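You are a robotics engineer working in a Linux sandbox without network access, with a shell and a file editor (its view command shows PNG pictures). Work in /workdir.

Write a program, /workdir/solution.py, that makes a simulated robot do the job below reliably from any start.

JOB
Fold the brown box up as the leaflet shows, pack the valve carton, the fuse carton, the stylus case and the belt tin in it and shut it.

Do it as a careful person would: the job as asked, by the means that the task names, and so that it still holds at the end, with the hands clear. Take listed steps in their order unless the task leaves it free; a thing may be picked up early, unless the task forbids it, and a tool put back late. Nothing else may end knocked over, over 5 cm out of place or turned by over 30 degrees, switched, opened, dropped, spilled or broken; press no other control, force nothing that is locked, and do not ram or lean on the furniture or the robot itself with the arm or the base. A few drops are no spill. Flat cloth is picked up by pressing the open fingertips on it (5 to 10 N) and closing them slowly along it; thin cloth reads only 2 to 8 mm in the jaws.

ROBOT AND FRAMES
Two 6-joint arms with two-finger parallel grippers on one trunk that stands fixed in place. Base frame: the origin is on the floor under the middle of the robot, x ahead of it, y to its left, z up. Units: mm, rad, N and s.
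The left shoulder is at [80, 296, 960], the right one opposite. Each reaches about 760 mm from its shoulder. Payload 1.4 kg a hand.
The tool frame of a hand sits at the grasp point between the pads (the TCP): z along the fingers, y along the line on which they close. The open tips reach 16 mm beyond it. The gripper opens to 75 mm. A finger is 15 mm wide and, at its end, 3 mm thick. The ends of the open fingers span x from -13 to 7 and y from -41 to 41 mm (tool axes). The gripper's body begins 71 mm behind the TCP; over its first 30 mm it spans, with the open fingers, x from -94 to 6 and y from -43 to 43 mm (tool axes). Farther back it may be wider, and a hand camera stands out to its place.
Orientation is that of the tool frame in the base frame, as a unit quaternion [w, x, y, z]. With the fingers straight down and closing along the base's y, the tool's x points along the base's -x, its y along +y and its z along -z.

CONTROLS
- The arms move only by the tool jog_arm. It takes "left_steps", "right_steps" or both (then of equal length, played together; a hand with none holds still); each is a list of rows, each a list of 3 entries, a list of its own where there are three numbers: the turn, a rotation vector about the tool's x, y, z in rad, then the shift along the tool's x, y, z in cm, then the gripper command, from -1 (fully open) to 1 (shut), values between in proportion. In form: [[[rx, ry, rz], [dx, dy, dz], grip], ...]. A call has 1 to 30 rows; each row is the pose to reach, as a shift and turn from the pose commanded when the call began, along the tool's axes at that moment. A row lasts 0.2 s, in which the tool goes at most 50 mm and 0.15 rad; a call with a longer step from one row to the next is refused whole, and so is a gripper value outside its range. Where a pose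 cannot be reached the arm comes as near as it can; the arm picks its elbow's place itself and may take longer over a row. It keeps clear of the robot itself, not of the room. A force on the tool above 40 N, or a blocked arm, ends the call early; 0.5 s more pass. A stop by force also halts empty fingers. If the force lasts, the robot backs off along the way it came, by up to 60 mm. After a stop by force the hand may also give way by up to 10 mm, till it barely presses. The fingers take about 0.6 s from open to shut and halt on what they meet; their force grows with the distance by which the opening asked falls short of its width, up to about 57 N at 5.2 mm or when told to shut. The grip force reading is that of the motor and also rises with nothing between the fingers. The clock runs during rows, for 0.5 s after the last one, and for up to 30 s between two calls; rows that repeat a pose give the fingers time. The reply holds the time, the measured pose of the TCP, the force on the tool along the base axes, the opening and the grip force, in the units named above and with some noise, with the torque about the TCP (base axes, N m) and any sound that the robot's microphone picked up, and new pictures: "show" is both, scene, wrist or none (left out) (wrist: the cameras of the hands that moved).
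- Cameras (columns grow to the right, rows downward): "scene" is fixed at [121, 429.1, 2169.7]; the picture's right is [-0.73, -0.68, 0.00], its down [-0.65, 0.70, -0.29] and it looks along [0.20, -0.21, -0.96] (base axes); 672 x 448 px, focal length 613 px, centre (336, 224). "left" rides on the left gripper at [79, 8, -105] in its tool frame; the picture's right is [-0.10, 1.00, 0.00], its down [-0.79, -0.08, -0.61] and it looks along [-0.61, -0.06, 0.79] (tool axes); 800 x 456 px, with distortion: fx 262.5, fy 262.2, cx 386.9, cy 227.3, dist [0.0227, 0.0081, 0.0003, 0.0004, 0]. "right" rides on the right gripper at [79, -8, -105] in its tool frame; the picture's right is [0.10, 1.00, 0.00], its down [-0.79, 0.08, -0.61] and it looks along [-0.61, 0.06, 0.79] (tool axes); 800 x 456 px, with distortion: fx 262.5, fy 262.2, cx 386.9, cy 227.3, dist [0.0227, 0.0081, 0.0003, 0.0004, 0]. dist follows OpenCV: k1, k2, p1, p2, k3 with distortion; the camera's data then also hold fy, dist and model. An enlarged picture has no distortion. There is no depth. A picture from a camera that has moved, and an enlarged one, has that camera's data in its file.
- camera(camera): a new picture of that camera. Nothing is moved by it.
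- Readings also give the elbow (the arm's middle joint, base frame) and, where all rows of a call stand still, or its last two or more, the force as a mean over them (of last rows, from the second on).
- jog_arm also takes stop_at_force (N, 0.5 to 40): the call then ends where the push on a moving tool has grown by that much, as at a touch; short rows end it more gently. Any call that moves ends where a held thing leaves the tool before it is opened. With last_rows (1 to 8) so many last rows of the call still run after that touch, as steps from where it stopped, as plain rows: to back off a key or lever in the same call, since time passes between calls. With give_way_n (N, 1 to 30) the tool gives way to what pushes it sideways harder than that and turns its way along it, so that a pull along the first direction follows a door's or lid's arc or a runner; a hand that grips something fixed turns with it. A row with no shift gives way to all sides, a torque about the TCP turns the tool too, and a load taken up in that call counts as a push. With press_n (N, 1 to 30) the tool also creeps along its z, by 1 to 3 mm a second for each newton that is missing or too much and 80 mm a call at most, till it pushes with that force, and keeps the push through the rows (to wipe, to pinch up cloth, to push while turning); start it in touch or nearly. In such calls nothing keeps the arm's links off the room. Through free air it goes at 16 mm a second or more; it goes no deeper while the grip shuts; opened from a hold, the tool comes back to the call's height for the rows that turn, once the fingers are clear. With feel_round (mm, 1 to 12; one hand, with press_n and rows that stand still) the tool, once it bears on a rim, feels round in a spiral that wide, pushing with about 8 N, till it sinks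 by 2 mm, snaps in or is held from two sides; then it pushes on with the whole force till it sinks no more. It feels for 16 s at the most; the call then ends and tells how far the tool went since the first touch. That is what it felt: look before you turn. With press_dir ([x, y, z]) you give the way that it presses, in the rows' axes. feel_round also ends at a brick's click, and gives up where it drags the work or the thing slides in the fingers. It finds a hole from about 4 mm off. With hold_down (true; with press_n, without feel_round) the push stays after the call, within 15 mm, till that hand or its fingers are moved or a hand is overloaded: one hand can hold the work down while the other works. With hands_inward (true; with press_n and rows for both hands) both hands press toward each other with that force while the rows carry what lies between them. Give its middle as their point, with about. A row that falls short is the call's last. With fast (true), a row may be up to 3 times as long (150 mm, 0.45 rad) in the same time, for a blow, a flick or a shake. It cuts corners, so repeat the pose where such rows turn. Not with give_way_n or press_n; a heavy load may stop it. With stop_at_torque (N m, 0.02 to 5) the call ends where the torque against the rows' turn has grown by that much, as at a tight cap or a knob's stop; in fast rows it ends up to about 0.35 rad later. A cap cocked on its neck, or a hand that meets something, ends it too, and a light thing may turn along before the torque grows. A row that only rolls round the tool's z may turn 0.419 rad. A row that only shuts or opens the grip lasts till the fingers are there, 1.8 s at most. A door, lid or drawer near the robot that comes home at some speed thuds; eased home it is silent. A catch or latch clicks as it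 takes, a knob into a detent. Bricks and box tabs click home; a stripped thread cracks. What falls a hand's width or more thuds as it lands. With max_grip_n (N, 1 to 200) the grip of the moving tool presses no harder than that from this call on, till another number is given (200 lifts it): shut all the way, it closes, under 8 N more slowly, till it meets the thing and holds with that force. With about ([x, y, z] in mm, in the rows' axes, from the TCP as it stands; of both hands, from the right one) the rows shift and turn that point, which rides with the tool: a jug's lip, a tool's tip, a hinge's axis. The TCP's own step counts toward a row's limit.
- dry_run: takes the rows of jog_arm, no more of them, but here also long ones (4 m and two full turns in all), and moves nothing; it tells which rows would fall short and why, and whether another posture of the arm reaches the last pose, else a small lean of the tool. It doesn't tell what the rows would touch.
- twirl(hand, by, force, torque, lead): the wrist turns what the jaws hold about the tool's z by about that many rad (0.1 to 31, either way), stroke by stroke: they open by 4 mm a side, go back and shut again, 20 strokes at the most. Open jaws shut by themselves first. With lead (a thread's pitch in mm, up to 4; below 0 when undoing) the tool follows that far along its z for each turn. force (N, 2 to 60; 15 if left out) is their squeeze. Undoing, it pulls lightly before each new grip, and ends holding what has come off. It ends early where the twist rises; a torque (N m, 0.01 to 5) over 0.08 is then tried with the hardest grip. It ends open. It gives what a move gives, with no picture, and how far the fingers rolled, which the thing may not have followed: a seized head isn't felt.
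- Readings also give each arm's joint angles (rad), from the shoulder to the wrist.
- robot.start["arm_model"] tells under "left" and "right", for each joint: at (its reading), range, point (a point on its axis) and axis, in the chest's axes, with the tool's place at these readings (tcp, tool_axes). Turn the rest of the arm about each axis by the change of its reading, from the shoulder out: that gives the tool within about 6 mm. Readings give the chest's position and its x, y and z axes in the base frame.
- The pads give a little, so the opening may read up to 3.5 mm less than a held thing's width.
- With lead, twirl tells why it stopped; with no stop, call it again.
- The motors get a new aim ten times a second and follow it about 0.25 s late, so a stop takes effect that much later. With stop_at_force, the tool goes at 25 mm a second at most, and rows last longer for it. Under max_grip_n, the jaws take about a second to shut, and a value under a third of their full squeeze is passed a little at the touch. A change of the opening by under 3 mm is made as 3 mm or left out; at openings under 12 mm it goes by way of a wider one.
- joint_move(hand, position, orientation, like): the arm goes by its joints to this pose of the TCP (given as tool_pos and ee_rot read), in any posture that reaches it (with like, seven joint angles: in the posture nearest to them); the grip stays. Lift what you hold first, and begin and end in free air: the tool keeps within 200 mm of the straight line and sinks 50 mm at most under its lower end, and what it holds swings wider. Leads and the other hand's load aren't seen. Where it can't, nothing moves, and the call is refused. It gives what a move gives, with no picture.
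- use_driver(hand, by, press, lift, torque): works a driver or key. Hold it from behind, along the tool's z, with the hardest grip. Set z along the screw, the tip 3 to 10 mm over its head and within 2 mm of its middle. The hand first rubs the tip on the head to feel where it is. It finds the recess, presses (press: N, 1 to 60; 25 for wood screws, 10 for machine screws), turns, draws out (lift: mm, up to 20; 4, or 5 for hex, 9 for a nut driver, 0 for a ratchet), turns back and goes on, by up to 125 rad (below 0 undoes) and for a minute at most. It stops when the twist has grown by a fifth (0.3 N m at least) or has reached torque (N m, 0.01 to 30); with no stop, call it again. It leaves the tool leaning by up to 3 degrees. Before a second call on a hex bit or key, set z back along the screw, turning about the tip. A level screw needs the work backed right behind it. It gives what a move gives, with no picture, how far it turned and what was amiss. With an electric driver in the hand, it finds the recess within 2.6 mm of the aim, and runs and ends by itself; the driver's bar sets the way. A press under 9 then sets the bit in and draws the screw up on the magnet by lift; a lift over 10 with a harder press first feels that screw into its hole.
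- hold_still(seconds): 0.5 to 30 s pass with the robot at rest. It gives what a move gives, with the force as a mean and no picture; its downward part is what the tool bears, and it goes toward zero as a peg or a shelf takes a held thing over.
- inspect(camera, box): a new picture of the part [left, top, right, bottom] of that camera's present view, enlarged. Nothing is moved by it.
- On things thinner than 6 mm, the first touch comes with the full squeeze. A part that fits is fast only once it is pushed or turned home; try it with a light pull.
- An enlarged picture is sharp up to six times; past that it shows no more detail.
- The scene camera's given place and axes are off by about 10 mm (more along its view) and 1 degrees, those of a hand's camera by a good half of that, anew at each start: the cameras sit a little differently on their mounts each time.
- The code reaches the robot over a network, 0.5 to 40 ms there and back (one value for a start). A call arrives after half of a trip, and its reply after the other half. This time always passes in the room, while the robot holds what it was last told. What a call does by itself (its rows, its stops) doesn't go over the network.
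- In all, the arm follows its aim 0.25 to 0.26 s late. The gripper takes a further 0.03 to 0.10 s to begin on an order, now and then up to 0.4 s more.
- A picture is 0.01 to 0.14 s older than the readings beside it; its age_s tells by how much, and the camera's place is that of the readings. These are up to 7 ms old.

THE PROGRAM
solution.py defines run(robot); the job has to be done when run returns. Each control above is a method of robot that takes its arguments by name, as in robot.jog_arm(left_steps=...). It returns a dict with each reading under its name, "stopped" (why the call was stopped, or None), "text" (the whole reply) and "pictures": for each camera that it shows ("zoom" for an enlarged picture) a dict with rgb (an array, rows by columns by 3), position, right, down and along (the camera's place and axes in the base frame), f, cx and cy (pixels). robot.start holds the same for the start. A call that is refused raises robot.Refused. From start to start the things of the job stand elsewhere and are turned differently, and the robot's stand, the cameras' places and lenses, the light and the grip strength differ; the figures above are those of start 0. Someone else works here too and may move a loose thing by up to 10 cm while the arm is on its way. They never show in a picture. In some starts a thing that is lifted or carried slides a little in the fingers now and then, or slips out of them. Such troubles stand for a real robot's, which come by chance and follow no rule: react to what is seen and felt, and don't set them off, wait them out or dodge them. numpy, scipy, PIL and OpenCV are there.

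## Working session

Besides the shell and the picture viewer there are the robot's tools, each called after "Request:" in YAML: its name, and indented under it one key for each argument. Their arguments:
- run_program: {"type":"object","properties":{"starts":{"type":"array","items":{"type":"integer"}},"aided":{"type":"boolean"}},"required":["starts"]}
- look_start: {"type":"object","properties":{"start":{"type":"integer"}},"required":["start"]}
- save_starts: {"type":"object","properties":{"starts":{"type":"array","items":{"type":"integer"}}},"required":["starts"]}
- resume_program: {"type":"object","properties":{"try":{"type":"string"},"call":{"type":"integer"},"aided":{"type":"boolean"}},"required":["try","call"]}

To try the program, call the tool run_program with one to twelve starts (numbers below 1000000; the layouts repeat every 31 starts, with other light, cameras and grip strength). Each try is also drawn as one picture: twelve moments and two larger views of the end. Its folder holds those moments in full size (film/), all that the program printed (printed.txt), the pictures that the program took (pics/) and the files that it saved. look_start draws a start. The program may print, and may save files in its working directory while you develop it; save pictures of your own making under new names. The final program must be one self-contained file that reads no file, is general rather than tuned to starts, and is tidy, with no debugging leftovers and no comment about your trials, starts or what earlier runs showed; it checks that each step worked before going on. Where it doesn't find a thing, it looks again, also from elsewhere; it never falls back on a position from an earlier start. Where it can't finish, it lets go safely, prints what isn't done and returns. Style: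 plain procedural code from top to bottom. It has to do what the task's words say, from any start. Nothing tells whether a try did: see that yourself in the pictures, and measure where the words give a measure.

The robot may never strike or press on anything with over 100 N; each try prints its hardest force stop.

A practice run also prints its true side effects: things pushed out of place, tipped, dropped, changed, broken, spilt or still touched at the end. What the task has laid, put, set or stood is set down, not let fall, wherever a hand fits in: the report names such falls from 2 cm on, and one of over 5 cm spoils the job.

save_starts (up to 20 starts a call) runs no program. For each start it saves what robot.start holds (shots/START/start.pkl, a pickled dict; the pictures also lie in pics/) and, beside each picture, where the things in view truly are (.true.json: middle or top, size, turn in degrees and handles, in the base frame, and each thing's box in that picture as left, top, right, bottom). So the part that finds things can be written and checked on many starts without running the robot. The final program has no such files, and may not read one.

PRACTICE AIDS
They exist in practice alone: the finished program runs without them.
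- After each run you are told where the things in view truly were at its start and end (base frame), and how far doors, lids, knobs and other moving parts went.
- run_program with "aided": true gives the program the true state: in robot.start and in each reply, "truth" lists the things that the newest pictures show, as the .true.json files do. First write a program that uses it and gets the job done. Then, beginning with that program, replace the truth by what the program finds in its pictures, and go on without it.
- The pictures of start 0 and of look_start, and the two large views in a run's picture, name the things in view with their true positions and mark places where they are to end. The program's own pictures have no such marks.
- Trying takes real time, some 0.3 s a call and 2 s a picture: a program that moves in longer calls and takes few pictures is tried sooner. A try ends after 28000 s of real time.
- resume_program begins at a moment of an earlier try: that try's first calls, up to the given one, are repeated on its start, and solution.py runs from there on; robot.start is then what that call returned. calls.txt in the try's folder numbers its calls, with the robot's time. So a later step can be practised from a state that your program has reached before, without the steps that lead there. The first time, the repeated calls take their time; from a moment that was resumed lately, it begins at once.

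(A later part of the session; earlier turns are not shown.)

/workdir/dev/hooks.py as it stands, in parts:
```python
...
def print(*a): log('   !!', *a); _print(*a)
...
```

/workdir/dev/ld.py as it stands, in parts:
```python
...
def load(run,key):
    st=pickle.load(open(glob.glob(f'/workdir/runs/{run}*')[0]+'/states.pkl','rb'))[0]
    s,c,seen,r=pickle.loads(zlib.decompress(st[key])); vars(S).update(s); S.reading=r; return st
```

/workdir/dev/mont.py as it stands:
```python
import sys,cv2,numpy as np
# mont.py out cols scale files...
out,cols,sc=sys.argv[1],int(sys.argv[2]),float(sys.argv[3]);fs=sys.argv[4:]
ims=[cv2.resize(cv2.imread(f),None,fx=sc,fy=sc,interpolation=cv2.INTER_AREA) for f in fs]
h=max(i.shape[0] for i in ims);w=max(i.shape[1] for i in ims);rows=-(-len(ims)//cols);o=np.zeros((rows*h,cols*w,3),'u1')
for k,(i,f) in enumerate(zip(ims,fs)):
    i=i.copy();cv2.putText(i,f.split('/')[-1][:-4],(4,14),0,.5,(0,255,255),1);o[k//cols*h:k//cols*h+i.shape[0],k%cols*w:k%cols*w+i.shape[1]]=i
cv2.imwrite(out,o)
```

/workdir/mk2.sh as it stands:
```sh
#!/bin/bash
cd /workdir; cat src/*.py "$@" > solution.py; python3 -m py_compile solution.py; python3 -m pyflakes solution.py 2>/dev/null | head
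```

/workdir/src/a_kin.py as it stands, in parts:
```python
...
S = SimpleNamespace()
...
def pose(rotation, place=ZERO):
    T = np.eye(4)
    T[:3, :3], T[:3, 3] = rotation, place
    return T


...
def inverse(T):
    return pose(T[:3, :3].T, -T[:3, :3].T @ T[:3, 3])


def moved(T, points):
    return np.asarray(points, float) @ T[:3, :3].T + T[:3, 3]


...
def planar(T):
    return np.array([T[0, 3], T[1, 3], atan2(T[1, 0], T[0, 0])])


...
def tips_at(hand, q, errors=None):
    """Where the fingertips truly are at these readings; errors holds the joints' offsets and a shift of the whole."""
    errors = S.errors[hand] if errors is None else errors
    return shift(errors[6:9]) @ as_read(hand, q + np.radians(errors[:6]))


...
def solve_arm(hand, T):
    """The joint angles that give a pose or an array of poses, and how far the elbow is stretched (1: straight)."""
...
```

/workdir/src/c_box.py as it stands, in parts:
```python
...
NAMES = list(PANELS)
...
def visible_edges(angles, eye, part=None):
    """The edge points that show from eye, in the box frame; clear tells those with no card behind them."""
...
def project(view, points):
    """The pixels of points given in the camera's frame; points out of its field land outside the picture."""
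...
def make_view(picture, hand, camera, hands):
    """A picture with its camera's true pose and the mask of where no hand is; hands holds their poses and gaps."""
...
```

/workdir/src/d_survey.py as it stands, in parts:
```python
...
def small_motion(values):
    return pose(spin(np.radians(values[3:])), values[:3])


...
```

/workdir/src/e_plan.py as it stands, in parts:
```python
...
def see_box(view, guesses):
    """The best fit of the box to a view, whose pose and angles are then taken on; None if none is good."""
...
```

```bash
cd /workdir && for s in 178610 137797; do ls runs/120_start$s/pics/*.png | sed 's/.*\///; s/.png//' | sort -n | tail -75 | tr '\n' ' '; echo; done; head -c 600 runs/120_start178610/calls.txt; cat dev/hooks.py; cat dev/st.sh; cat dev/ld.py
```

```text
273_left 281_left 283_left 322_left 326_right 331_left 341_left 343_left 352_left 354_left 368_left 370_left 381_left 384_left 392_left 394_left 404_left 406_left 420_left 422_left 432_left 434_left 443_left 445_left 453_left 455_left 465_left 468_right 476_left 483_left 486_right 488_right 492_right 499_right 501_right 505_right 511_right 513_right 517_right 523_right 526_right 530_right 536_right 538_right 542_right 548_right 550_left 553_left 569_left 571_left 586_left 588_left 602_left 605_left 619_left 621_left 636_left 638_left 652_left 655_left 669_left 671_left 673_left 688_left 694_left 700_left 706_left 713_left 719_left 725_left 731_left 737_left 744_left 750_left 756_left 
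235_left 276_left 279_right 285_left 294_left 296_left 306_left 308_left 322_left 324_left 335_left 338_left 348_left 351_left 361_left 364_left 371_left 373_left 383_left 386_left 393_left 396_left 407_left 410_left 418_left 420_left 434_left 437_left 446_left 448_left 457_left 460_left 467_left 469_left 479_left 482_right 489_right 491_right 495_right 501_right 503_right 507_right 514_right 516_right 520_right 526_right 528_right 530_right 535_right 542_right 544_left 547_left 565_left 568_left 585_left 592_left 598_left 604_left 611_left 617_left 623_left 630_left 636_left 642_left 649_left 655_left 661_left 668_left 674_left 680_left 682_left 684_left 686_left 693_left 699_left 
1 1.2 s joint_move
2 2.6 s joint_move
3 5.4 s jog_arm
4 5.4 s camera
5 15.3 s jog_arm
6 15.3 s camera
7 23.6 s jog_arm
8 24.7 s jog_arm
9 24.7 s camera
10 28.9 s jog_arm
11 28.9 s camera
12 35.4 s jog_arm
13 35.4 s camera
14 42.0 s jog_arm
15 42.1 s camera
16 48.2 s jog_arm
17 48.2 s camera
18 53.8 s jog_arm
19 53.9 s camera
20 60.7 s jog_arm
21 60.7 s camera
22 70.1 s jog_arm
23 74.7 s jog_arm
24 74.7 s camera
25 81.6 s jog_arm
26 81.6 s camera
27 91.0 s jog_arm
28 91.0 s camera
29 96.0 s jog_arm
30 96.0 s camera
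31 105.0 s jog_arm
32 105.0 s camera
33 110.2 s jog_arm
34 110.3 s camera
35 118# ======== development only
import pickle, time, traceback, sys, zlib, base64
np.set_printoptions(precision=0, suppress=True, linewidth=200)
D = SimpleNamespace(calls=0, truth={}, seen={}, t0=time.time(), step=-1, first=0, last=99, states={}, log=open('log.txt', 'w'), views=[], rows=0, tries=20)
SHORT = dict(zip(NAMES[1:], 'FW WT IW BW LID FL LS LB LF LW RS RB RF RW'.split()))
_ask, _run, _attempt, _look, _arrange, _calibrate, _table_picture, _match_box = ask, run, attempt, look, arrange, calibrate, table_picture, match_box
D.spots, D.pics = [], {}
def keep(view):
    if D.calls not in D.pics: D.pics[D.calls] = (cv2.imencode('.jpg', view.rgb.astype('u1')[..., ::-1], [1, 96])[1], view.hand, view.focal, view.centre, view.dist)
def log(*a): _print(*a, file=D.log, flush=True)
def nums(v): return '[' + ' '.join(f'{x:.0f}' for x in v) + ']'
def ask(control, **k):
    D.calls += 1
    r = _ask(control, **k); s = ''
    for t in r.get('truth', []):
        D.truth[t['name']] = t; n = t['name'][10:]
        if n in SHORT and abs(t['now'] - D.seen.get(n, 0)) > 1.5: D.seen[n] = t['now']; s += f" {SHORT[n]}{t['now']:.0f}"
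        if n not in SHORT and 'centre' in t and t['name'] != 'brown box inside':
            c = np.r_[t['centre'], t.get('yaw', 0), t.get('tilt', 0)]
            if abs(c - D.seen.get(t['name'], c if t['name'] != 'brown box' else 0)).max() > 1.5: s += f" {t['name'].split()[0]}{nums(c)}"; D.seen[t['name']] = c
            D.seen.setdefault(t['name'], c)
    names = [f for f in (sys._getframe(i).f_code.co_name for i in range(1, 8) if i < len(traceback.extract_stack())) if f not in ('ask', 'send', 'play', 'move', 'attempt', 'run', '<module>', '<listcomp>')]
    R = getattr(S, 'box', WORLD)[:3, :3].T
    for h in HANDS:
        if h + '_steps' in k: s = f" {h[0].upper()} d{nums(R @ (true_pose(h) - S.aim[h].pose)[:3, 3])} F{nums(R @ r[h + '_contact_force'])} g{opening(h)}/{squeeze(h):.0f}" + s
    if r.get('heard'): s += f" HEARD {r['heard']}"
    if r.get('stopped'): s += f" STOP {r['stopped'][:80]}"
    log(f"#{D.calls} {'<'.join(names[:2])}{s}")
    return r
def match_box(view, angles, doubtful, *a):
    fit = _match_box(view, angles, doubtful, *a)
    log(f'   fit match {fit.match:.2f} support {fit.support} doubt {fit.place_doubt:.1f}', {SHORT[n]: (round(fit.angles[n]), round(float(fit.doubt[n]), 1)) for n in doubtful})
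    keep(view); D.views.append((D.calls, view.pose, S.box, dict(angles), doubtful, {h: (true_pose(h), opening(h)) for h in HANDS}, dict(D.truth)))
    return fit
def look(*a, **k):
    _look(*a, **k); b = D.truth.get('brown box'); s = ''
    if b:
        s = 'err ' + nums(planar(S.box) - planar(on_table(*b['centre'][:2], b['yaw']) @ shift([0, 1.9, 0])))
        s += ''.join(f" {SHORT[n]}{S.angles[n]:.0f}/{D.seen[n]:.0f}" for n in D.seen if n in SHORT and abs(S.angles[n] - D.seen[n]) > 3)
    log('   LOOK', nums(planar(S.box)), s); D.states[f'c{D.calls}'] = state()
_after = look_after_setback
def look_after_setback(*a):
    _after(*a); D.left -= 1
    if D.left <= 0: raise RuntimeError('dev: enough tries')
_print = print
def print(*a): log('   !!', *a); _print(*a)
def arrange(w, *a, **k):
    c = _arrange(w, *a, **k); log('   PLAN', nums(planar(S.box)), f'margin {margins(planar(S.box)[None], c)[0]:.0f} worth {c.worth}', getattr(getattr(c, 'flap', 0), 'camera_side', '')); return c
def state(): return zlib.compress(pickle.dumps(({k: v for k, v in vars(S).items() if k != 'robot' and k != 'reading'}, D.calls, D.seen, {k: v for k, v in S.reading.items() if k not in ('pictures', 'truth')})))
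def attempt(what, *a):
    D.step += 1
    if not D.first <= D.step <= D.last: return True
    D.states[D.step] = state(); log(f'== {D.step} {what}'); c = D.calls
    D.left = D.tries; D.name = a[0].__name__
    ok = _attempt(what, *a); D.states[D.step + 1] = state(); D.summary.append(f'{D.step}:{D.calls - c}' + ('' if ok else ' FAILED')); return ok
_spot_thing, _choose_grip = spot_thing, choose_grip
def spot_thing(view, name, *a):
    D.spots.append((D.calls, name, a, view.pose, S.box, S.grey, {h: (true_pose(h), opening(h)) for h in HANDS}, dict(D.truth))); keep(view)
    F = sightings(view, THINGS[name], *a, THINGS[name].hue); ok = _spot_thing(view, name, *a); t = D.truth.get(name); s = ''
    if ok and t: p = planar(S.places[name]); s = 'err ' + nums([*(p[:2] - t['centre'][:2]), S.places[name][2, 3] + THINGS[name].height / 2 - t['centre'][2], (p[2] - t.get('yaw', 0) + 90) % 180 - 90])
    log('   SPOT', name, [round(float(f[0]), 2) for f in F], nums(planar(S.places[name])) if ok else 'none', s); return ok
def choose_grip(name, liked):
    g = _choose_grip(name, liked); log(f'   GRIP span {g.span} slant {g.slant} z {nums(100 * g.pose[:3, 2])} margin {g.margin:.0f}'); return g
def calibrate(shots, tips):
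    D.cost = _calibrate(shots, tips); return D.cost
def table_picture(shots):
    c = _table_picture(shots); log('   CAL', len(shots), f'cost {D.cost:.0f}', *[S.errors[h].round(1).tolist() for h in HANDS]); np.save('map.npy', c.astype('f2')); return c
def run(robot):
    D.summary = []
    try: _run(robot)
    except Exception: print(traceback.format_exc()[-900:] if 'dev: enough' not in traceback.format_exc()[-30:] else 'enough tries')
    pickle.dump((D.states, D.views, D.spots, D.pics), open('states.pkl', 'wb'))
    print(' '.join(D.summary), f'real {time.time()-D.t0:.0f}s cpu {time.process_time():.0f}s')
NEW_STATE = {'failed_grips': []}
#!/bin/bash
# st.sh RUNDIR-prefix from-step [to-step]: compact log
f=$(ls -d /workdir/runs/$1*| head -1)/log.txt
awk -v a=$2 -v b=${3:-$2} '/^==/{n=$2+0} n>=a&&n<=b' $f | grep -v "travel<look [^A-Z]*[LR] d[^]]*] F[^]]*] g[0-9./]*$\|travel<park\|snapshot<[a-z_]*$\|get_clear" | sed 's/<[a-z_]* / /; s/ F\[[^]]*\]//g; s/-0\([] ]\)/0\1/g; s/\(g[0-9]*\)\.[0-9]\/[01]\( \|$\)/\1 /g' | cut -c1-130
import glob,pickle,zlib,sys
exec(''.join(open(f).read() for f in sorted(glob.glob('/workdir/src/*.py'))))
np.set_printoptions(precision=0,suppress=True,linewidth=200)
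def load(run,key):
    st=pickle.load(open(glob.glob(f'/workdir/runs/{run}*')[0]+'/states.pkl','rb'))[0]
    s,c,seen,r=pickle.loads(zlib.decompress(st[key])); vars(S).update(s); S.reading=r; return st
```

```bash
cd /workdir && P=runs/120_start178610/pics; python3 dev/mont.py /tmp/m.png 3 0.62 $P/{548_right,550_left,553_left,569_left,571_left,586_left,602_left,619_left,669_left}.png; P=runs/120_start137797/pics; python3 dev/mont.py /tmp/m2.png 3 0.62 $P/{542_right,544_left,547_left,565_left,568_left,585_left,592_left,680_left,699_left}.png
```

```text
(no output)
```

View /tmp/m.png

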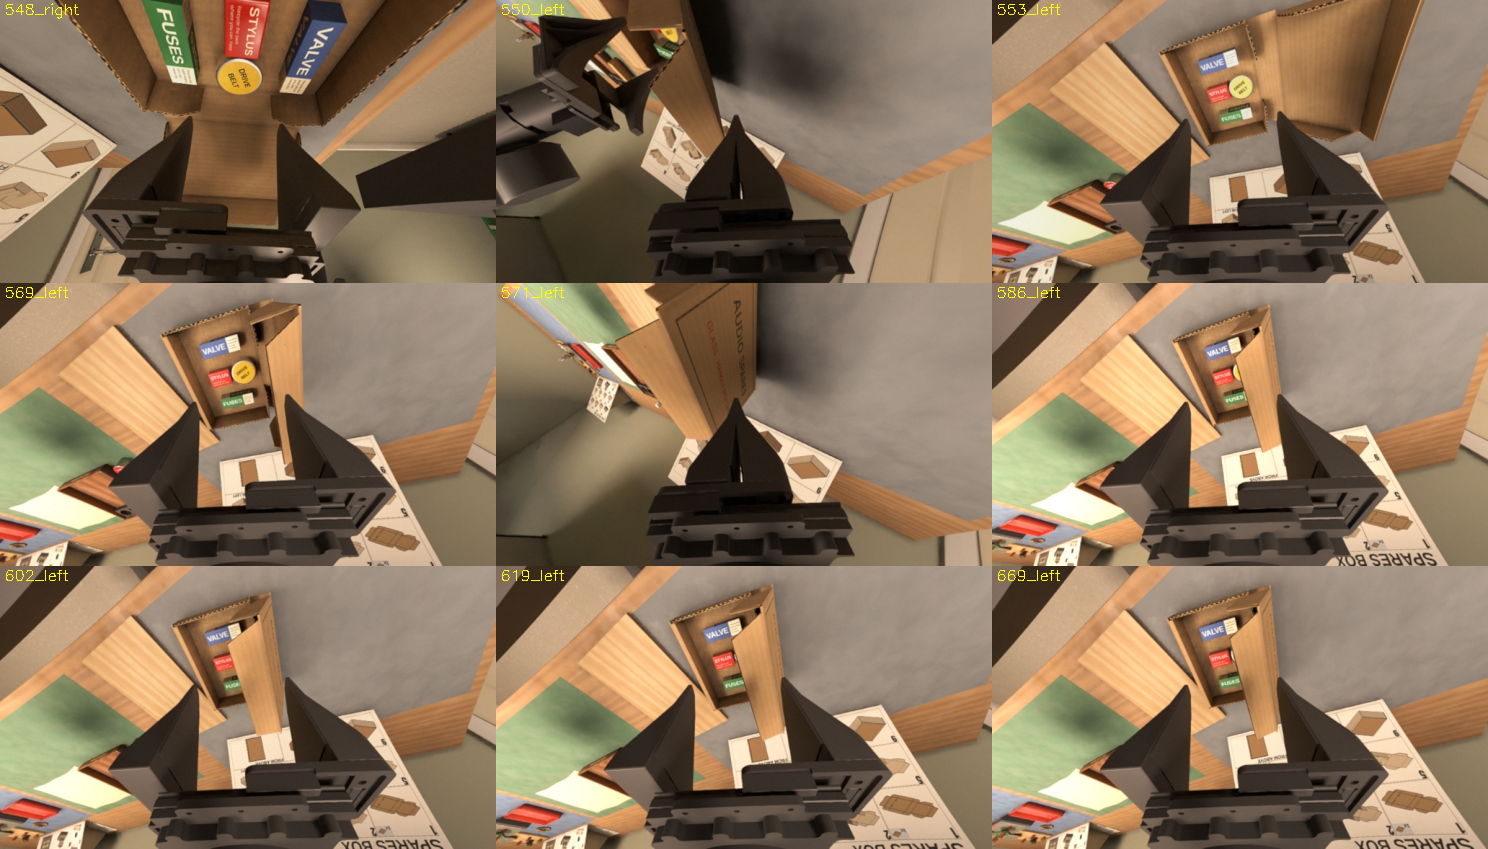

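View /tmp/m2.png

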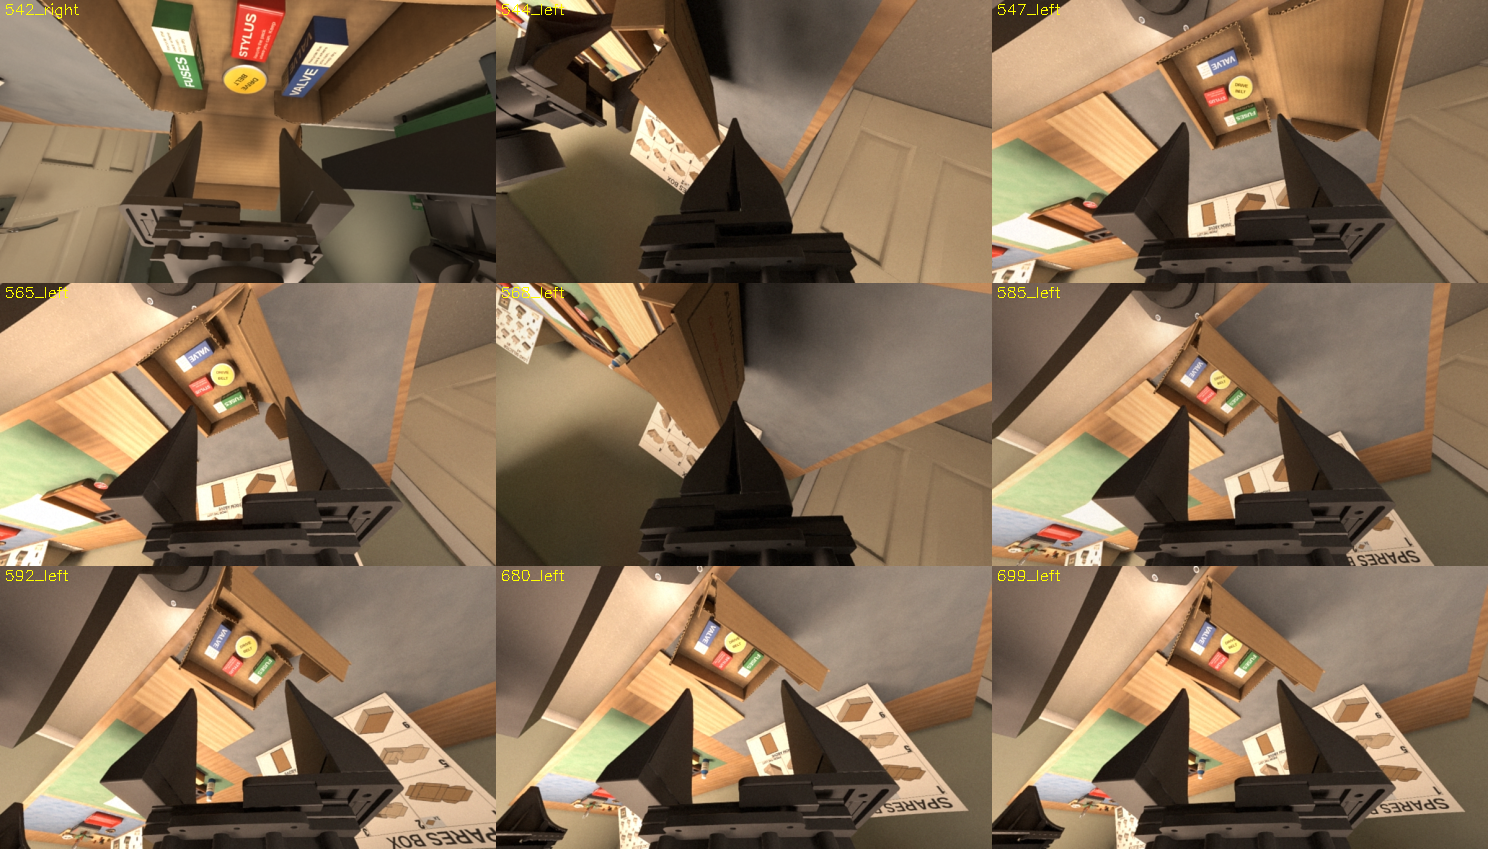

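```bash
cd /workdir && cp solution.py bak/solution_2155.py && cat dev/x_appr.py && ./mk2.sh dev/hooks.py dev/x_appr.py; python3 dev/mont.py /tmp/m.png 2 1 runs/120_start178610/film/{09,10}*.png runs/120_start137797/film/{09,10}*.png; ls runs/120_start178610/film runs/120_start137797/film; sed -n 508,540p runs/120_start178610/calls.txt | tr '\n' ';'; echo; grep -c . runs/120_start*/calls.txt
```

```text
# dev: logs what the hover picture tells
_approach = approach
def approach(hand, goal, gap, height=None):
    global match_box
    e, m0, seen = S.box @ goal, match_box, []
    def match_box(*a):
        f = m0(*a)
        if not seen:
            seen.append(1); d = inverse(S.box) @ f.box
            log(f'   APPROACH {sys._getframe(3).f_code.co_name} {hand} match {f.match:.2f} support {f.support} doubt {f.place_doubt:.1f} shift', nums((d @ goal - goal)[:3, 3]), f'{planar(d)[2]:.1f}')
            D.hover.append((len(D.views) - 1, goal, sys._getframe(3).f_code.co_name))
        return f
    try: _approach(hand, goal, gap, height)
    finally: match_box = m0; D.states['hover'] = D.hover
D.hover = []
runs/120_start137797/film:
00_0s.png
01_44s.png
02_133s.png
03_201s.png
04_284s.png
05_450s.png
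06_627s.png
07_960s.png
08_1131s.png
09_1352s.png
10_1668s.png
11_1910s.png

runs/120_start178610/film:
00_0s.png
01_54s.png
02_119s.png
03_196s.png
04_277s.png
05_450s.png
06_631s.png
07_912s.png
08_1066s.png
09_1314s.png
10_1538s.png
11_1863s.png
508 1267.2 s jog_arm;509 1269.4 s jog_arm;510 1271.6 s jog_arm;511 1274.9 s jog_arm;512 1279.9 s jog_arm;513 1282.3 s jog_arm;514 1282.3 s camera;515 1288.1 s jog_arm;516 1288.1 s camera;517 1289.8 s jog_arm;518 1294.6 s jog_arm;519 1297.6 s jog_arm;520 1300.9 s jog_arm;521 1304.1 s jog_arm;522 1308.1 s jog_arm;523 1311.5 s jog_arm;524 1313.7 s jog_arm;525 1315.9 s jog_arm;526 1318.1 s jog_arm;527 1321.5 s jog_arm;528 1326.7 s jog_arm;529 1329.2 s jog_arm;530 1329.2 s camera;531 1334.6 s jog_arm;532 1334.6 s camera;533 1336.3 s jog_arm;534 1341.1 s jog_arm;535 1344.0 s jog_arm;536 1347.4 s jog_arm;537 1350.5 s jog_arm;538 1354.5 s jog_arm;539 1357.9 s jog_arm;540 1360.1 s jog_arm;
runs/120_start137797/calls.txt:647
runs/120_start178610/calls.txt:702
runs/120_start197555/calls.txt:481
runs/120_start217595/calls.txt:508
runs/120_start287613/calls.txt:566
runs/120_start350626/calls.txt:469
runs/120_start661678/calls.txt:492
runs/120_start751779/calls.txt:465
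runs/120_start873499/calls.txt:494
runs/120_start897757/calls.txt:486
```

Request:
run_program:
  starts: [178610,137797]
  aided: true

```text
start 178610: the program ran to its end; ended at 1301 s after 512 calls; force stops 1, the hardest at 40 N; side effects: none; picture: runs/121_start178610/film.png
truly, at the start (base frame, mm): brown box middle [379.0, 262.0, 741.0], turned 21.0 degrees; valve carton middle [489.0, -73.0, 762.0], turned 98.0 degrees; brown box inside top [379.0, 264.0, 743.0], turned 21.0 degrees; fuse carton middle [418.0, -51.0, 762.0], turned 83.0 degrees; stylus case middle [350.0, -88.0, 760.0], turned 104.0 degrees; belt tin middle [274.0, -61.0, 759.0], turned 92.0 degrees; order board middle [374.0, -67.0, 745.0], turned 92.0 degrees; brown box left side middle [267.0, 219.0, 741.0], turned to 0.0 degrees (shut 90.0, open 0.0); brown box left front ear middle [301.0, 130.0, 741.0], turned to -0.0 degrees (shut 90.0, open 0.0); brown box front wall middle [413.0, 175.0, 741.0], turned to -0.0 degrees (shut 90.0, open 0.0); brown box left back ear middle [234.0, 305.0, 741.0], turned to 0.0 degrees (shut 90.0, open 0.0); brown box back wall middle [346.0, 349.0, 741.0], turned to -0.0 degrees (shut 90.0, open 0.0); brown box wall top middle [423.0, 150.0, 741.0], turned to -0.0 degrees (shut 90.0, open 0.0); brown box inner wall middle [433.0, 125.0, 741.0], turned to -0.0 degrees (shut 90.0, open 0.0); brown box right side middle [492.0, 306.0, 741.0], turned to 0.0 degrees (shut 90.0, open 0.0); putty tin middle [470.0, -275.0, 757.0], turned -100.0 degrees
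truly, at the end (base frame, mm): brown box middle [384.0, 125.0, 741.0], turned -12.0 degrees; brown box inside top [385.0, 126.0, 743.0], turned -12.0 degrees; brown box back wall middle [399.0, 193.0, 766.0], turned to 87.6 degrees (shut 90.0, open 0.0); brown box left lid wing middle [296.0, 149.0, 768.0], turned to 93.8 degrees (shut 90.0, open 0.0); putty tin middle [470.0, -275.0, 757.0], turned -100.0 degrees; brown box left side middle [290.0, 145.0, 766.0], turned to 89.7 degrees (shut 90.0, open 0.0); brown box lid middle [386.0, 132.0, 786.0], turned to 95.4 degrees (shut 90.0, open 0.0); brown box left front ear middle [305.0, 74.0, 766.0], turned to 89.6 degrees (shut 90.0, open 0.0); record brush middle [565.0, -275.0, 759.0], turned -8.0 degrees; wooden case middle [575.0, -440.0, 755.0], turned -90.0 degrees; brown box wall top middle [370.0, 60.0, 790.0], turned to 87.5 degrees (shut 90.0, open 0.0); brown box inner wall middle [371.0, 64.0, 766.0], turned to 91.7 degrees (shut 90.0, open 0.0); brown box front wall middle [370.0, 57.0, 766.0], turned to 89.4 degrees (shut 90.0, open 0.0); order board middle [374.0, -67.0, 745.0], turned 92.0 degrees; brown box right side middle [479.0, 105.0, 766.0], turned to 89.7 degrees (shut 90.0, open 0.0)
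truly, parts that move: brown box left side turns from 90 (shut) to 0 (open) degrees: 0 at the start, 0 to 135.8 on the way, 89.7 at the end; brown box left front ear turns from 90 (shut) to 0 (open) degrees: -0 at the start, -1.6 to 139 on the way, 89.6 at the end; brown box front wall turns from 90 (shut) to 0 (open) degrees: -0 at the start, -4.8 to 91 on the way, 89.4 at the end; brown box left back ear turns from 90 (shut) to 0 (open) degrees: 0 at the start, -1.7 to 139.5 on the way, 89.4 at the end; brown box back wall turns from 90 (shut) to 0 (open) degrees: -0 at the start, -0.8 to 90.5 on the way, 87.6 at the end; brown box wall top turns from 90 (shut) to 0 (open) degrees: -0 at the start, -0 to 97.3 on the way, 87.5 at the end; brown box inner wall turns from 90 (shut) to 0 (open) degrees: -0 at the start, -0 to 105.5 on the way, 91.7 at the end; brown box right side turns from 90 (shut) to 0 (open) degrees: 0 at the start, 0 to 137.2 on the way, 89.7 at the end
While trying to fold the left wing: a move ended early: stopped in row 2 (left hand): the force on the tool passed its limit at 40 N (the readings are from after the stop); the commanded pose is now the measured one
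0:37 1:45 2:31 3:66 4:31 5:49 6:5 7:60 8:53 9:22 10:28 11:25 12:12 13:12 14:12 15:16 16:7 real 1332s cpu 193s

start 137797: the program ran to its end; ended at 1202 s after 459 calls; force stops 0; side effects: none; picture: runs/121_start137797/film.png
truly, at the start (base frame, mm): brown box middle [432.0, 160.0, 741.0], turned 8.0 degrees; valve carton middle [302.0, -117.0, 762.0], turned -84.0 degrees; brown box inside top [432.0, 162.0, 743.0], turned 8.0 degrees; fuse carton middle [371.0, -142.0, 762.0], turned -99.0 degrees; stylus case middle [442.0, -107.0, 760.0], turned -78.0 degrees; belt tin middle [516.0, -137.0, 759.0], turned -90.0 degrees; brown box left side middle [313.0, 143.0, 741.0], turned to 0.0 degrees (shut 90.0, open 0.0); brown box left front ear middle [327.0, 49.0, 741.0], turned to -0.0 degrees (shut 90.0, open 0.0); brown box left back ear middle [300.0, 235.0, 741.0], turned to 0.0 degrees (shut 90.0, open 0.0); brown box front wall middle [446.0, 68.0, 741.0], turned to -0.0 degrees (shut 90.0, open 0.0); brown box wall top middle [449.0, 40.0, 741.0], turned to -0.0 degrees (shut 90.0, open 0.0); brown box back wall middle [419.0, 252.0, 741.0], turned to -0.0 degrees (shut 90.0, open 0.0); brown box inner wall middle [453.0, 14.0, 741.0], turned to -0.0 degrees (shut 90.0, open 0.0); brown box left lid wing middle [298.0, 327.0, 741.0], turned to 0.0 degrees (shut 90.0, open 0.0); brown box lid middle [407.0, 339.0, 741.0], turned to -0.0 degrees (shut 90.0, open 0.0); putty tin middle [520.0, -375.0, 757.0], turned -100.0 degrees
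truly, at the end (base frame, mm): brown box middle [352.0, 169.0, 741.0], turned -2.0 degrees; brown box inside top [352.0, 171.0, 743.0], turned -2.0 degrees; brown box left back ear middle [285.0, 238.0, 766.0], turned to 89.4 degrees (shut 90.0, open 0.0); brown box back wall middle [354.0, 239.0, 766.0], turned to 87.6 degrees (shut 90.0, open 0.0); brown box left lid wing middle [261.0, 178.0, 768.0], turned to 95.2 degrees (shut 90.0, open 0.0); brown box left side middle [255.0, 173.0, 766.0], turned to 89.7 degrees (shut 90.0, open 0.0); brown box lid middle [352.0, 176.0, 786.0], turned to 95.2 degrees (shut 90.0, open 0.0); putty tin middle [520.0, -375.0, 757.0], turned -100.0 degrees; brown box left front ear middle [282.0, 106.0, 766.0], turned to 89.6 degrees (shut 90.0, open 0.0); brown box wall top middle [349.0, 103.0, 789.0], turned to 90.6 degrees (shut 90.0, open 0.0); brown box right side middle [448.0, 165.0, 766.0], turned to 89.7 degrees (shut 90.0, open 0.0); brown box lid flap middle [349.0, 111.0, 764.0], turned to 83.5 degrees (shut 90.0, open 0.0); brown box inner wall middle [349.0, 107.0, 766.0], turned to 89.4 degrees (shut 90.0, open 0.0); brown box front wall middle [349.0, 100.0, 766.0], turned to 89.4 degrees (shut 90.0, open 0.0); order board middle [416.0, -127.0, 745.0], turned -90.0 degrees; record brush middle [615.0, -375.0, 759.0], turned -8.0 degrees
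truly, parts that move: brown box left side turns from 90 (shut) to 0 (open) degrees: 0 at the start, 0 to 136.1 on the way, 89.7 at the end; brown box left front ear turns from 90 (shut) to 0 (open) degrees: -0 at the start, -1.8 to 139.3 on the way, 89.6 at the end; brown box left back ear turns from 90 (shut) to 0 (open) degrees: 0 at the start, -1.8 to 138.8 on the way, 89.4 at the end; brown box front wall turns from 90 (shut) to 0 (open) degrees: -0 at the start, -3.5 to 91.3 on the way, 89.4 at the end; brown box wall top turns from 90 (shut) to 0 (open) degrees: -0 at the start, -0.1 to 97.7 on the way, 90.6 at the end; brown box back wall turns from 90 (shut) to 0 (open) degrees: -0 at the start, -0.4 to 90.6 on the way, 87.6 at the end; brown box inner wall turns from 90 (shut) to 0 (open) degrees: -0 at the start, -0 to 107.6 on the way, 89.4 at the end; brown box left lid wing turns from 90 (shut) to 0 (open) degrees: 0 at the start, 0 to 171.4 on the way, 95.2 at the end
0:37 1:29 2:29 3:66 4:32 5:50 6:5 7:38 8:44 9:22 10:28 11:14 12:12 13:12 14:13 15:20 16:7 real 1227s cpu 165s
```

```bash
cd /workdir && cat dev/mkres.py && dev/st.sh 121_start137797 15 16 && dev/st.sh 121_start178610 15 && cat runs/120_start178610/pics/553_left.json | head -c 900; echo; for s in 178610 137797; do grep camera runs/120_start$s/calls.txt | tail -32 | awk '{printf "%s ", $1}'; echo; done
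```

```text
"""mkres.py RUN[@FIRST[:CALL]][,RUN...] FIRST[:CALL] [LAST] [TRIES] [files]: solution.py that goes on from step FIRST of those runs (or from the look at CALL)"""
import sys,pickle,zlib,base64,glob,os
last=int(sys.argv[3]) if len(sys.argv)>3 else 99
tries=int(sys.argv[4]) if len(sys.argv)>4 else 6
items=[]
for name in sys.argv[1].split(','):
    name,_,own=name.partition('@')
    run=sorted(glob.glob(f'/workdir/runs/{name}*'),key=len)[0];first,_,call=(own or sys.argv[2]).partition(':');first=int(first)
    blob=pickle.load(open(run+'/states.pkl','rb'))[0]['c'+call if call else first]
    st=pickle.loads(zlib.decompress(blob));items.append((first,base64.b64encode(blob)))
    print('resume',os.path.basename(run),'call',st[1])
open('/workdir/dev/resume.py','w').write(f'''
_begin = begin
def begin(robot):
    items = [(first, pickle.loads(zlib.decompress(base64.b64decode(blob)))) for first, blob in {items!r}]
    D.first, (st, D.calls, D.seen, S.reading) = min(items, key=lambda i: sum(np.abs(np.subtract(i[1][3][k], robot.start[k])).sum() for k in ('left_tool_pos', 'right_tool_pos', 'time')))
    vars(S).update(st); S.robot = robot; D.last, D.tries = {last} or D.first, {tries}
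    S.packed = dict(vars(S).get('packed', {{}})); vars(S).setdefault('places', {{}}); vars(S).setdefault('grey', {{h: np.array([157., 149, 129]) for h in HANDS}})
    for k, v in NEW_STATE.items(): vars(S).setdefault(k, v)
''')
os.system('/workdir/mk2.sh dev/hooks.py '+' '.join(sys.argv[5:])+' dev/resume.py')
== 15 shut the lid
   PLAN [356 184 -2] margin 22 worth 0 
#432 travel L d[1 0 0] g0.0/38
   fit match 0.88 support 49 doubt 3.3 {}
   APPROACH shut_lid left match 0.88 support 49 doubt 3.3 shift [-18 -8 2] 1.8
#435 travel L d[2 -1 1] g75 
   fit match 0.78 support 135 doubt 0.3 {}
   LOOK [360 179 -2] err [3 -2 0] IW99/95 WT80/84 FL59/55
#437 travel L d[0 -2 -1] g0.0/35
#438 shut_lid L d[0 -2 -1] g0.0/36
#439 travel R d[-2 -1 -2] g0.0/38
#440 shut_lid R d[-2 1 -2] g0.0/39 WT86 IW93
#441 shut_lid L d[-3 -4 -1] g0.0/36 LID38 BW86
#442 shut_lid L d[-3 -2 13] g59 LID46 BW91 LB90
#443 shut_lid R d[1 0 0] g0.0/38 brown[357 178 741 -2 0] LID52 RB90
#444 shut_lid R d[1 7 3] g0.0/38 L d[0 -3 1] g59 FL91 LID60
#445 shut_lid R d[1 4 0] g0.0/39 L d[0 -3 1] g57.0/2 stylus[355 164 753 -92 0] FL113 LID67
#446 shut_lid R d[2 4 -5] g0.0/38 L d[-2 4 -1] g57 FL111 BW86 LID84
#447 shut_lid R d[-1 -3 -3] g0.0/39 L d[-6 -5 -3] g54 brown[352 169 741 -2 0] valve[296 181 755 -93 0] fuse[409 182 755 -93 0] sty
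#448 shut_lid L d[1 -2 2] g54 
#450 travel L d[1 -1 0] g74 
   fit match 0.67 support 107 doubt 1.1 {}
   fit match 0.41 support 57 doubt 0.6 {'LID': (20, 4.8), 'FL': (62, 4.4)}
   fit match 0.31 support 64 doubt 0.6 {'LID': (51, 2.2), 'FL': (62, 3.0)}
   fit match 0.45 support 81 doubt 0.5 {'LID': (52, 4.3), 'FL': (38, 2.2)}
   fit match 0.63 support 109 doubt 0.5 {}
   fit match 0.47 support 82 doubt 0.4 {'LID': (20, 9.9), 'FL': (62, 10.0)}
   fit match 0.47 support 86 doubt 0.4 {'LID': (35, 4.0), 'FL': (37, 1.9)}
   fit match 0.44 support 84 doubt 0.4 {'LID': (52, 3.4), 'FL': (62, 9.8)}
   LOOK [360 169 -2] err [8 -2 0] IW99/93 WT80/86 LW83/96 RW90/96
== 16 press the lid and the tabs home
   PLAN [360 169 -2] margin 26 worth 0 
#453 travel R d[-1 0 -2] g0.0/39
   fit match 0.90 support 98 doubt 0.8 {}
   APPROACH press_wall_top right match 0.90 support 98 doubt 0.8 shift [-1 3 1] 0.1
#455 press_wall_top R d[-2 2 -3] g0.0/39 WT91 IW90 FL84
#456 press_wall_top R d[-6 0 0] g0.0/39
#457 press_home R d[-1 -2 -2] g0.0/39
#458 press_home R d[0 0 1] g0.0/39
   !! 0:37 1:29 2:29 3:66 4:32 5:50 6:5 7:38 8:44 9:22 10:28 11:14 12:12 13:12 14:13 15:20 16:7 real 1227s cpu 165s
== 15 shut the lid
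   PLAN [389 140 -10] margin 26 worth 0 
#489 travel L d[-1 -1 -2] g0.0/36
   fit match 0.76 support 56 doubt 1.1 {}
   APPROACH shut_lid left match 0.76 support 56 doubt 1.1 shift [6 -5 -1] -0.4
#491 shut_lid L d[-1 -1 -1] g0.0/36
#492 travel R d[-1 -1 0] g0.0/38
#493 shut_lid R d[-3 -1 -6] g0.0/37
#494 shut_lid L d[-5 -4 -3] g0.0/36 LID35 BW87 LB89
#495 shut_lid L d[-5 0 -3] g60 belt[398 178 752 82 0] BW90 LID59
#496 shut_lid R d[0 1 0] g0.0/38 RB90
#497 shut_lid R d[0 6 3] g0.0/37 L d[-5 -3 -3] g59 FL99 LID61
#498 shut_lid R d[-1 0 -1] g0.0/37 L d[-5 -2 -3] g57 FL115 LID71
#499 shut_lid R d[1 0 -8] g0.0/37 L d[-6 3 -2] g54.7/2 FL110 BW86 LID84
#500 shut_lid R d[-3 -2 -3] g0.0/37 L d[-9 -9 -4] g54 brown[384 125 741 -12 0] valve[331 143 755 78 0] fuse[439 123 755 77 0] styl
#501 shut_lid L d[0 -2 1] g54 FL85 LID95 BW88
#503 travel L d[0 0 0] g74 
   fit match 0.79 support 111 doubt 0.5 {}
   fit match 0.48 support 82 doubt 0.4 {'LID': (20, 10.0), 'FL': (62, 10.0)}
   fit match 0.28 support 51 doubt 0.9 {'LID': (35, 3.7), 'FL': (62, 7.5)}
   fit match 0.30 support 52 doubt 0.9 {'LID': (52, 4.6), 'FL': (62, 7.7)}
   LOOK [385 122 -12] err [0 -5 0] IW99/91 WT80/87 RW90/96
{"position": [269.8, 224.2, 1070.1], "right": [0.4221, 0.9057, -0.0392], "down": [0.7245, -0.311, 0.6152], "along": [0.545, -0.288, -0.7874], "f": 262.5, "cx": 386.9, "cy": 227.3, "fy": 262.2, "dist": [0.0227, 0.0081, 0.0003, 0.0004, 0], "model": "radial", "age_s": 0.043}
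484 488 494 496 499 514 516 530 532 546 548 562 564 578 580 594 596 610 612 614 628 634 640 646 652 658 664 670 676 682 688 694 
464 468 474 476 478 483 489 491 494 512 514 531 537 543 549 555 561 567 573 579 585 591 597 603 609 615 621 623 625 627 633 639 
```

```bash
cd /workdir && cat > dev/t_fail.py <<'E'
import json,os
exec(open('/workdir/dev/ld.py').read())
SH = dict(zip(NAMES[1:], 'FW WT IW BW LID FL LS LB LF LW RS RB RF RW'.split()))
def offline_view(run, ref, pic):
    P=pickle.load(open(glob.glob(f'/workdir/runs/{ref}*')[0]+'/states.pkl','rb'))
    hand=pic.split('_')[1]
    v=[v for v in P[1] if P[3][v[0]][1]==hand][-1]
    seat=inverse(v[5][hand][0])@v[1]@inverse(small_motion(S.errors[hand][9:]))
    j=json.load(open(f'/workdir/runs/{run}/pics/{pic}.json')); j['rgb']=cv2.imread(f'/workdir/runs/{run}/pics/{pic}.png')[...,::-1]
    axes=Rotation.from_matrix(np.array([j['right'],j['down'],j['along']]).T).as_matrix()
    q=solve_arm(hand,pose(axes,j['position'])@inverse(seat))[0]
    T=tips_at(hand,q)
    return make_view(j,hand,T@seat@small_motion(S.errors[hand][9:]),{hand:(T,75)})
def draw(view,box,angles):
    im=view.rgb.astype('u1')[...,::-1].copy(); im=cv2.resize(im,None,fx=3,fy=3,interpolation=cv2.INTER_CUBIC)
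    e=visible_edges(angles,moved(inverse(box),view.pose[:3,3])); px=project(view,moved(inverse(view.pose)@box,e.point))*3+1
    for p in px: cv2.circle(im,(int(p[0]),int(p[1])),1,(255,255,0),-1)
    c=px.mean(0).astype(int); x0=int(np.clip(c[0]-500,0,1400)); return im[:760,x0:x0+1000]
if __name__=='__main__':
  out=[]
  for s,pics,guess in (('178610',['553_left','569_left'],(390,140,-10)),('137797',['547_left','565_left'],(360,170,-2))):
    load('121_start'+s,15); print({SH[k]:round(v) for k,v in S.angles.items()})
    for k,pic in enumerate(pics):
        v=offline_view('120_start'+s,'121_start'+s,pic)
        g=[({}, {'back wall':(0,60),'lid':(0,40)})] if k==0 else [({'back wall':w,'lid':l,'lid flap':62},{'lid':(l-20,l+15),'lid flap':(30,90)}) for w,l in ((33,20),(48,35),(52,52))]
        f=see_box(v,g); print(pic,planar(S.box),f and (round(f.match,2),f.support,{SH[k]:round(v) for k,v in f.angles.items()}))
        out.append(cv2.resize(draw(v,S.box,S.angles),None,fx=.75,fy=.75,interpolation=cv2.INTER_AREA))
  cv2.imwrite('/tmp/m.png',np.vstack([np.hstack(out[:2]),np.hstack(out[2:])]))
E
time python3 dev/t_fail.py; python3 - <<'E'
import glob,re
# lid state after the two bringing moves, in all logged runs
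for d in sorted(glob.glob('/workdir/runs/1[01]*/log.txt'))+sorted(glob.glob('/workdir/runs/12*/log.txt')):
    t=open(d).read()
    if '== 15' not in t or 'LID' not in t.split('== 15')[1]: continue
    L=[l for l in t.split('== 15')[1].split('== 16')[0].split('\n') if 'shut_lid' in l and l.startswith('#')]
    k=[l for l in L if re.search(r'L d.* g(59|60|58)',l) and ' R d' not in l]
    w=re.findall(r' LW(\d+)',t.split('== 15')[0]); r=re.findall(r' RW(\d+)',t.split('== 15')[0])
    if k: print(d.split('/')[3][:16], len(L), 'W',w[-1:],r[-1:], re.sub(r' F\[[^]]*\]| [a-z]+\[[-\d ]*\]','',k[0].split(' ',2)[2]).replace("'",''))
E
```

```text
{'FW': 90, 'WT': 80, 'IW': 99, 'BW': 30, 'LID': 16, 'FL': 55, 'LS': 89, 'LB': 83, 'LF': 90, 'LW': 95, 'RS': 89, 'RB': 82, 'RF': 90, 'RW': 97}
553_left [380. 147. -10.] (np.float64(0.87), np.int64(149), {'FW': 90, 'WT': 80, 'IW': 99, 'BW': 32, 'LID': 16, 'FL': 55, 'LS': 89, 'LB': 82, 'LF': 90, 'LW': 93, 'RS': 89, 'RB': 82, 'RF': 90, 'RW': 96})
569_left [376. 133. -13.] (np.float64(0.87), np.int64(156), {'FW': 90, 'WT': 80, 'IW': 99, 'BW': 46, 'LID': 43, 'FL': 53, 'LS': 89, 'LB': 83, 'LF': 90, 'LW': 94, 'RS': 89, 'RB': 84, 'RF': 90, 'RW': 95})
{'FW': 90, 'WT': 80, 'IW': 99, 'BW': 29, 'LID': 17, 'FL': 59, 'LS': 89, 'LB': 83, 'LF': 90, 'LW': 94, 'RS': 89, 'RB': 83, 'RF': 90, 'RW': 95}
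547_left [360. 179.  -1.] (np.float64(0.76), np.int64(133), {'FW': 90, 'WT': 80, 'IW': 99, 'BW': 29, 'LID': 19, 'FL': 58, 'LS': 89, 'LB': 83, 'LF': 90, 'LW': 93, 'RS': 89, 'RB': 82, 'RF': 90, 'RW': 95})
565_left [359. 120.   6.] (np.float64(0.7), np.int64(125), {'FW': 90, 'WT': 80, 'IW': 99, 'BW': 47, 'LID': 26, 'FL': 42, 'LS': 89, 'LB': 85, 'LF': 90, 'LW': 94, 'RS': 89, 'RB': 82, 'RF': 90, 'RW': 95})
101_start69 12 W ['96'] ['94'] L g60.0/1 WT86 IW94 BW90 LID57 LB90
101_start71 12 W ['94'] ['96'] L g60.3/1 BW90 LID55 LB90
101_start76 12 W ['99'] ['94'] L g59.8/1 BW90 LID60 LB90
101_start81 12 W ['93'] ['96'] L g60.1/1 BW90 LID57
101_start83 12 W ['90'] ['95'] L g60.1/1 BW90 LID58
101_start88 12 W ['94'] ['96'] L g60.2/0 BW90 LID59
101_start91 12 W ['95'] ['92'] L g59.9/1 WT90 IW90 BW90 LID57 LB90
101_start92 12 W ['93'] ['97'] L g59.9/1 BW90 LID57
101_start99 12 W ['95'] ['96'] L g60.5/1 IW94 BW90 LID55 LB90
102_start62 12 W [] [] L g60.5/1 BW90 LID56 LB90
104_start10009 12 W [] [] L g59.9/0
104_start11010 12 W [] [] L g60.4/0
104_start2001 12 W [] [] L g60.0/1
104_start3002 12 W [] [] L g60.0/1
104_start4003 12 W [] [] L g59.2/0
104_start5004 12 W [] [] L g59.8/1
104_start6005 12 W [] [] L g59.8/1
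104_start7006 12 W [] [] L g60.2/1
104_start9008 12 W [] [] L g59.9/1
108_start135257 12 W ['91'] ['96'] L g60.0/1 BW90 LID61 LB90
108_start151963 12 W ['93'] ['94'] L g59.9/1 BW90 LID63 LB90 RB90
108_start274607 12 W ['95'] ['96'] L g60.0/1 BW90 LID56 LB90
108_start518767 12 W ['94'] ['96'] L g60.3/1 BW90 LID56 LB90
108_start593691 12 W ['98'] ['97'] L g59.8/1 LID62 LB90
108_start788507 12 W ['94'] ['97'] L g60.5/1 BW90 LID57 LB90 RB90
108_start791365 12 W ['92'] ['95'] L g60.0/1 BW90 LID60 LB90 RB90
108_start79585 12 W ['94'] ['94'] L g60.5/1 BW90 LID60 LB90 RB90
108_start830443 12 W ['96'] ['96'] L g60.2/1 BW90 LID53 LB90
108_start876319 12 W ['101'] ['92'] L g60.4/1 BW90 LID53 LB90
111_start593691 240 W [] [] L g60.2/0 LID130 BW15 LW121 LB156 RW131
112_start79585 12 W [] [] L g60.1/1 BW90 LID59 RB90
113_start830443 12 W [] [] L g59.8/1 BW90 LID53 LB90
114_start518767 12 W [] [] L g59.7/1 BW90 LID57 LB90
115_start395202 12 W ['96'] ['101'] L g60.2/1 BW90 LID56 LB90
115_start663743 228 W ['93'] ['92'] L g59.7/0 LB78 LW88 BW8 LID12
115_start732366 24 W ['92'] ['93'] L g60.2/1 BW90 LID44 RB90
115_start838753 48 W ['96'] ['97'] L g60.1/0 BW90 LID43
115_start885823 12 W ['93'] ['96'] L g60.0/1 BW90 LID58 LB90
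115_start988368 12 W ['100'] ['101'] L g60.2/1 BW90 LID61
116_start112849 11 W ['98'] ['94'] L g60.3/1 BW90 LID56 LB90 RB90
116_start296751 11 W ['92'] ['94'] L g59.8/0 BW90 LID57
116_start523694 11 W ['96'] ['95'] L g60.4/1 WT90 BW90 LID58 LB90 RB90
116_start613865 11 W ['94'] ['91'] L g59.6/1 BW90 LID57 LB90
116_start68407 11 W ['93'] ['96'] L g59.8/1 IW96 BW90 LID57 LB90
116_start836876 11 W ['93'] ['94'] L g59.8/0 BW90 LID53 RB90
116_start865930 11 W ['95'] ['95'] L g60.3/1 BW90 LID56 LB90 RB90
118_start112849 11 W ['95'] ['96'] L g60.3/1 BW90 LID58 LB90 RB90
118_start178898 11 W ['94'] ['96'] L g60.0/1 BW90 LID59 LB90
118_start290475 11 W ['100'] ['95'] L g60.5/1 BW90 LID59 LB90 RB90
118_start31458 11 W ['94'] ['97'] L g60.5/1 BW90 LID61 LB90
118_start663743 11 W ['92'] ['94'] L g60.1/1 BW90 LID58 LB90
118_start784495 11 W ['100'] ['97'] L g59.8/1 BW90 LID58 LB90
118_start805272 11 W ['96'] ['95'] L g60.6/1 BW90 LID58 LB90
118_start838753 11 W ['95'] ['96'] L g59.8/2 BW90 LID60 LB90
121_start137797 11 W ['96'] ['96'] L g59.0/0 LID46 BW91 LB90
121_start178610 11 W ['95'] ['96'] L g60.2/1 BW90 LID59
real	0m24.510s
user	0m23.357s
sys	0m1.335s
```

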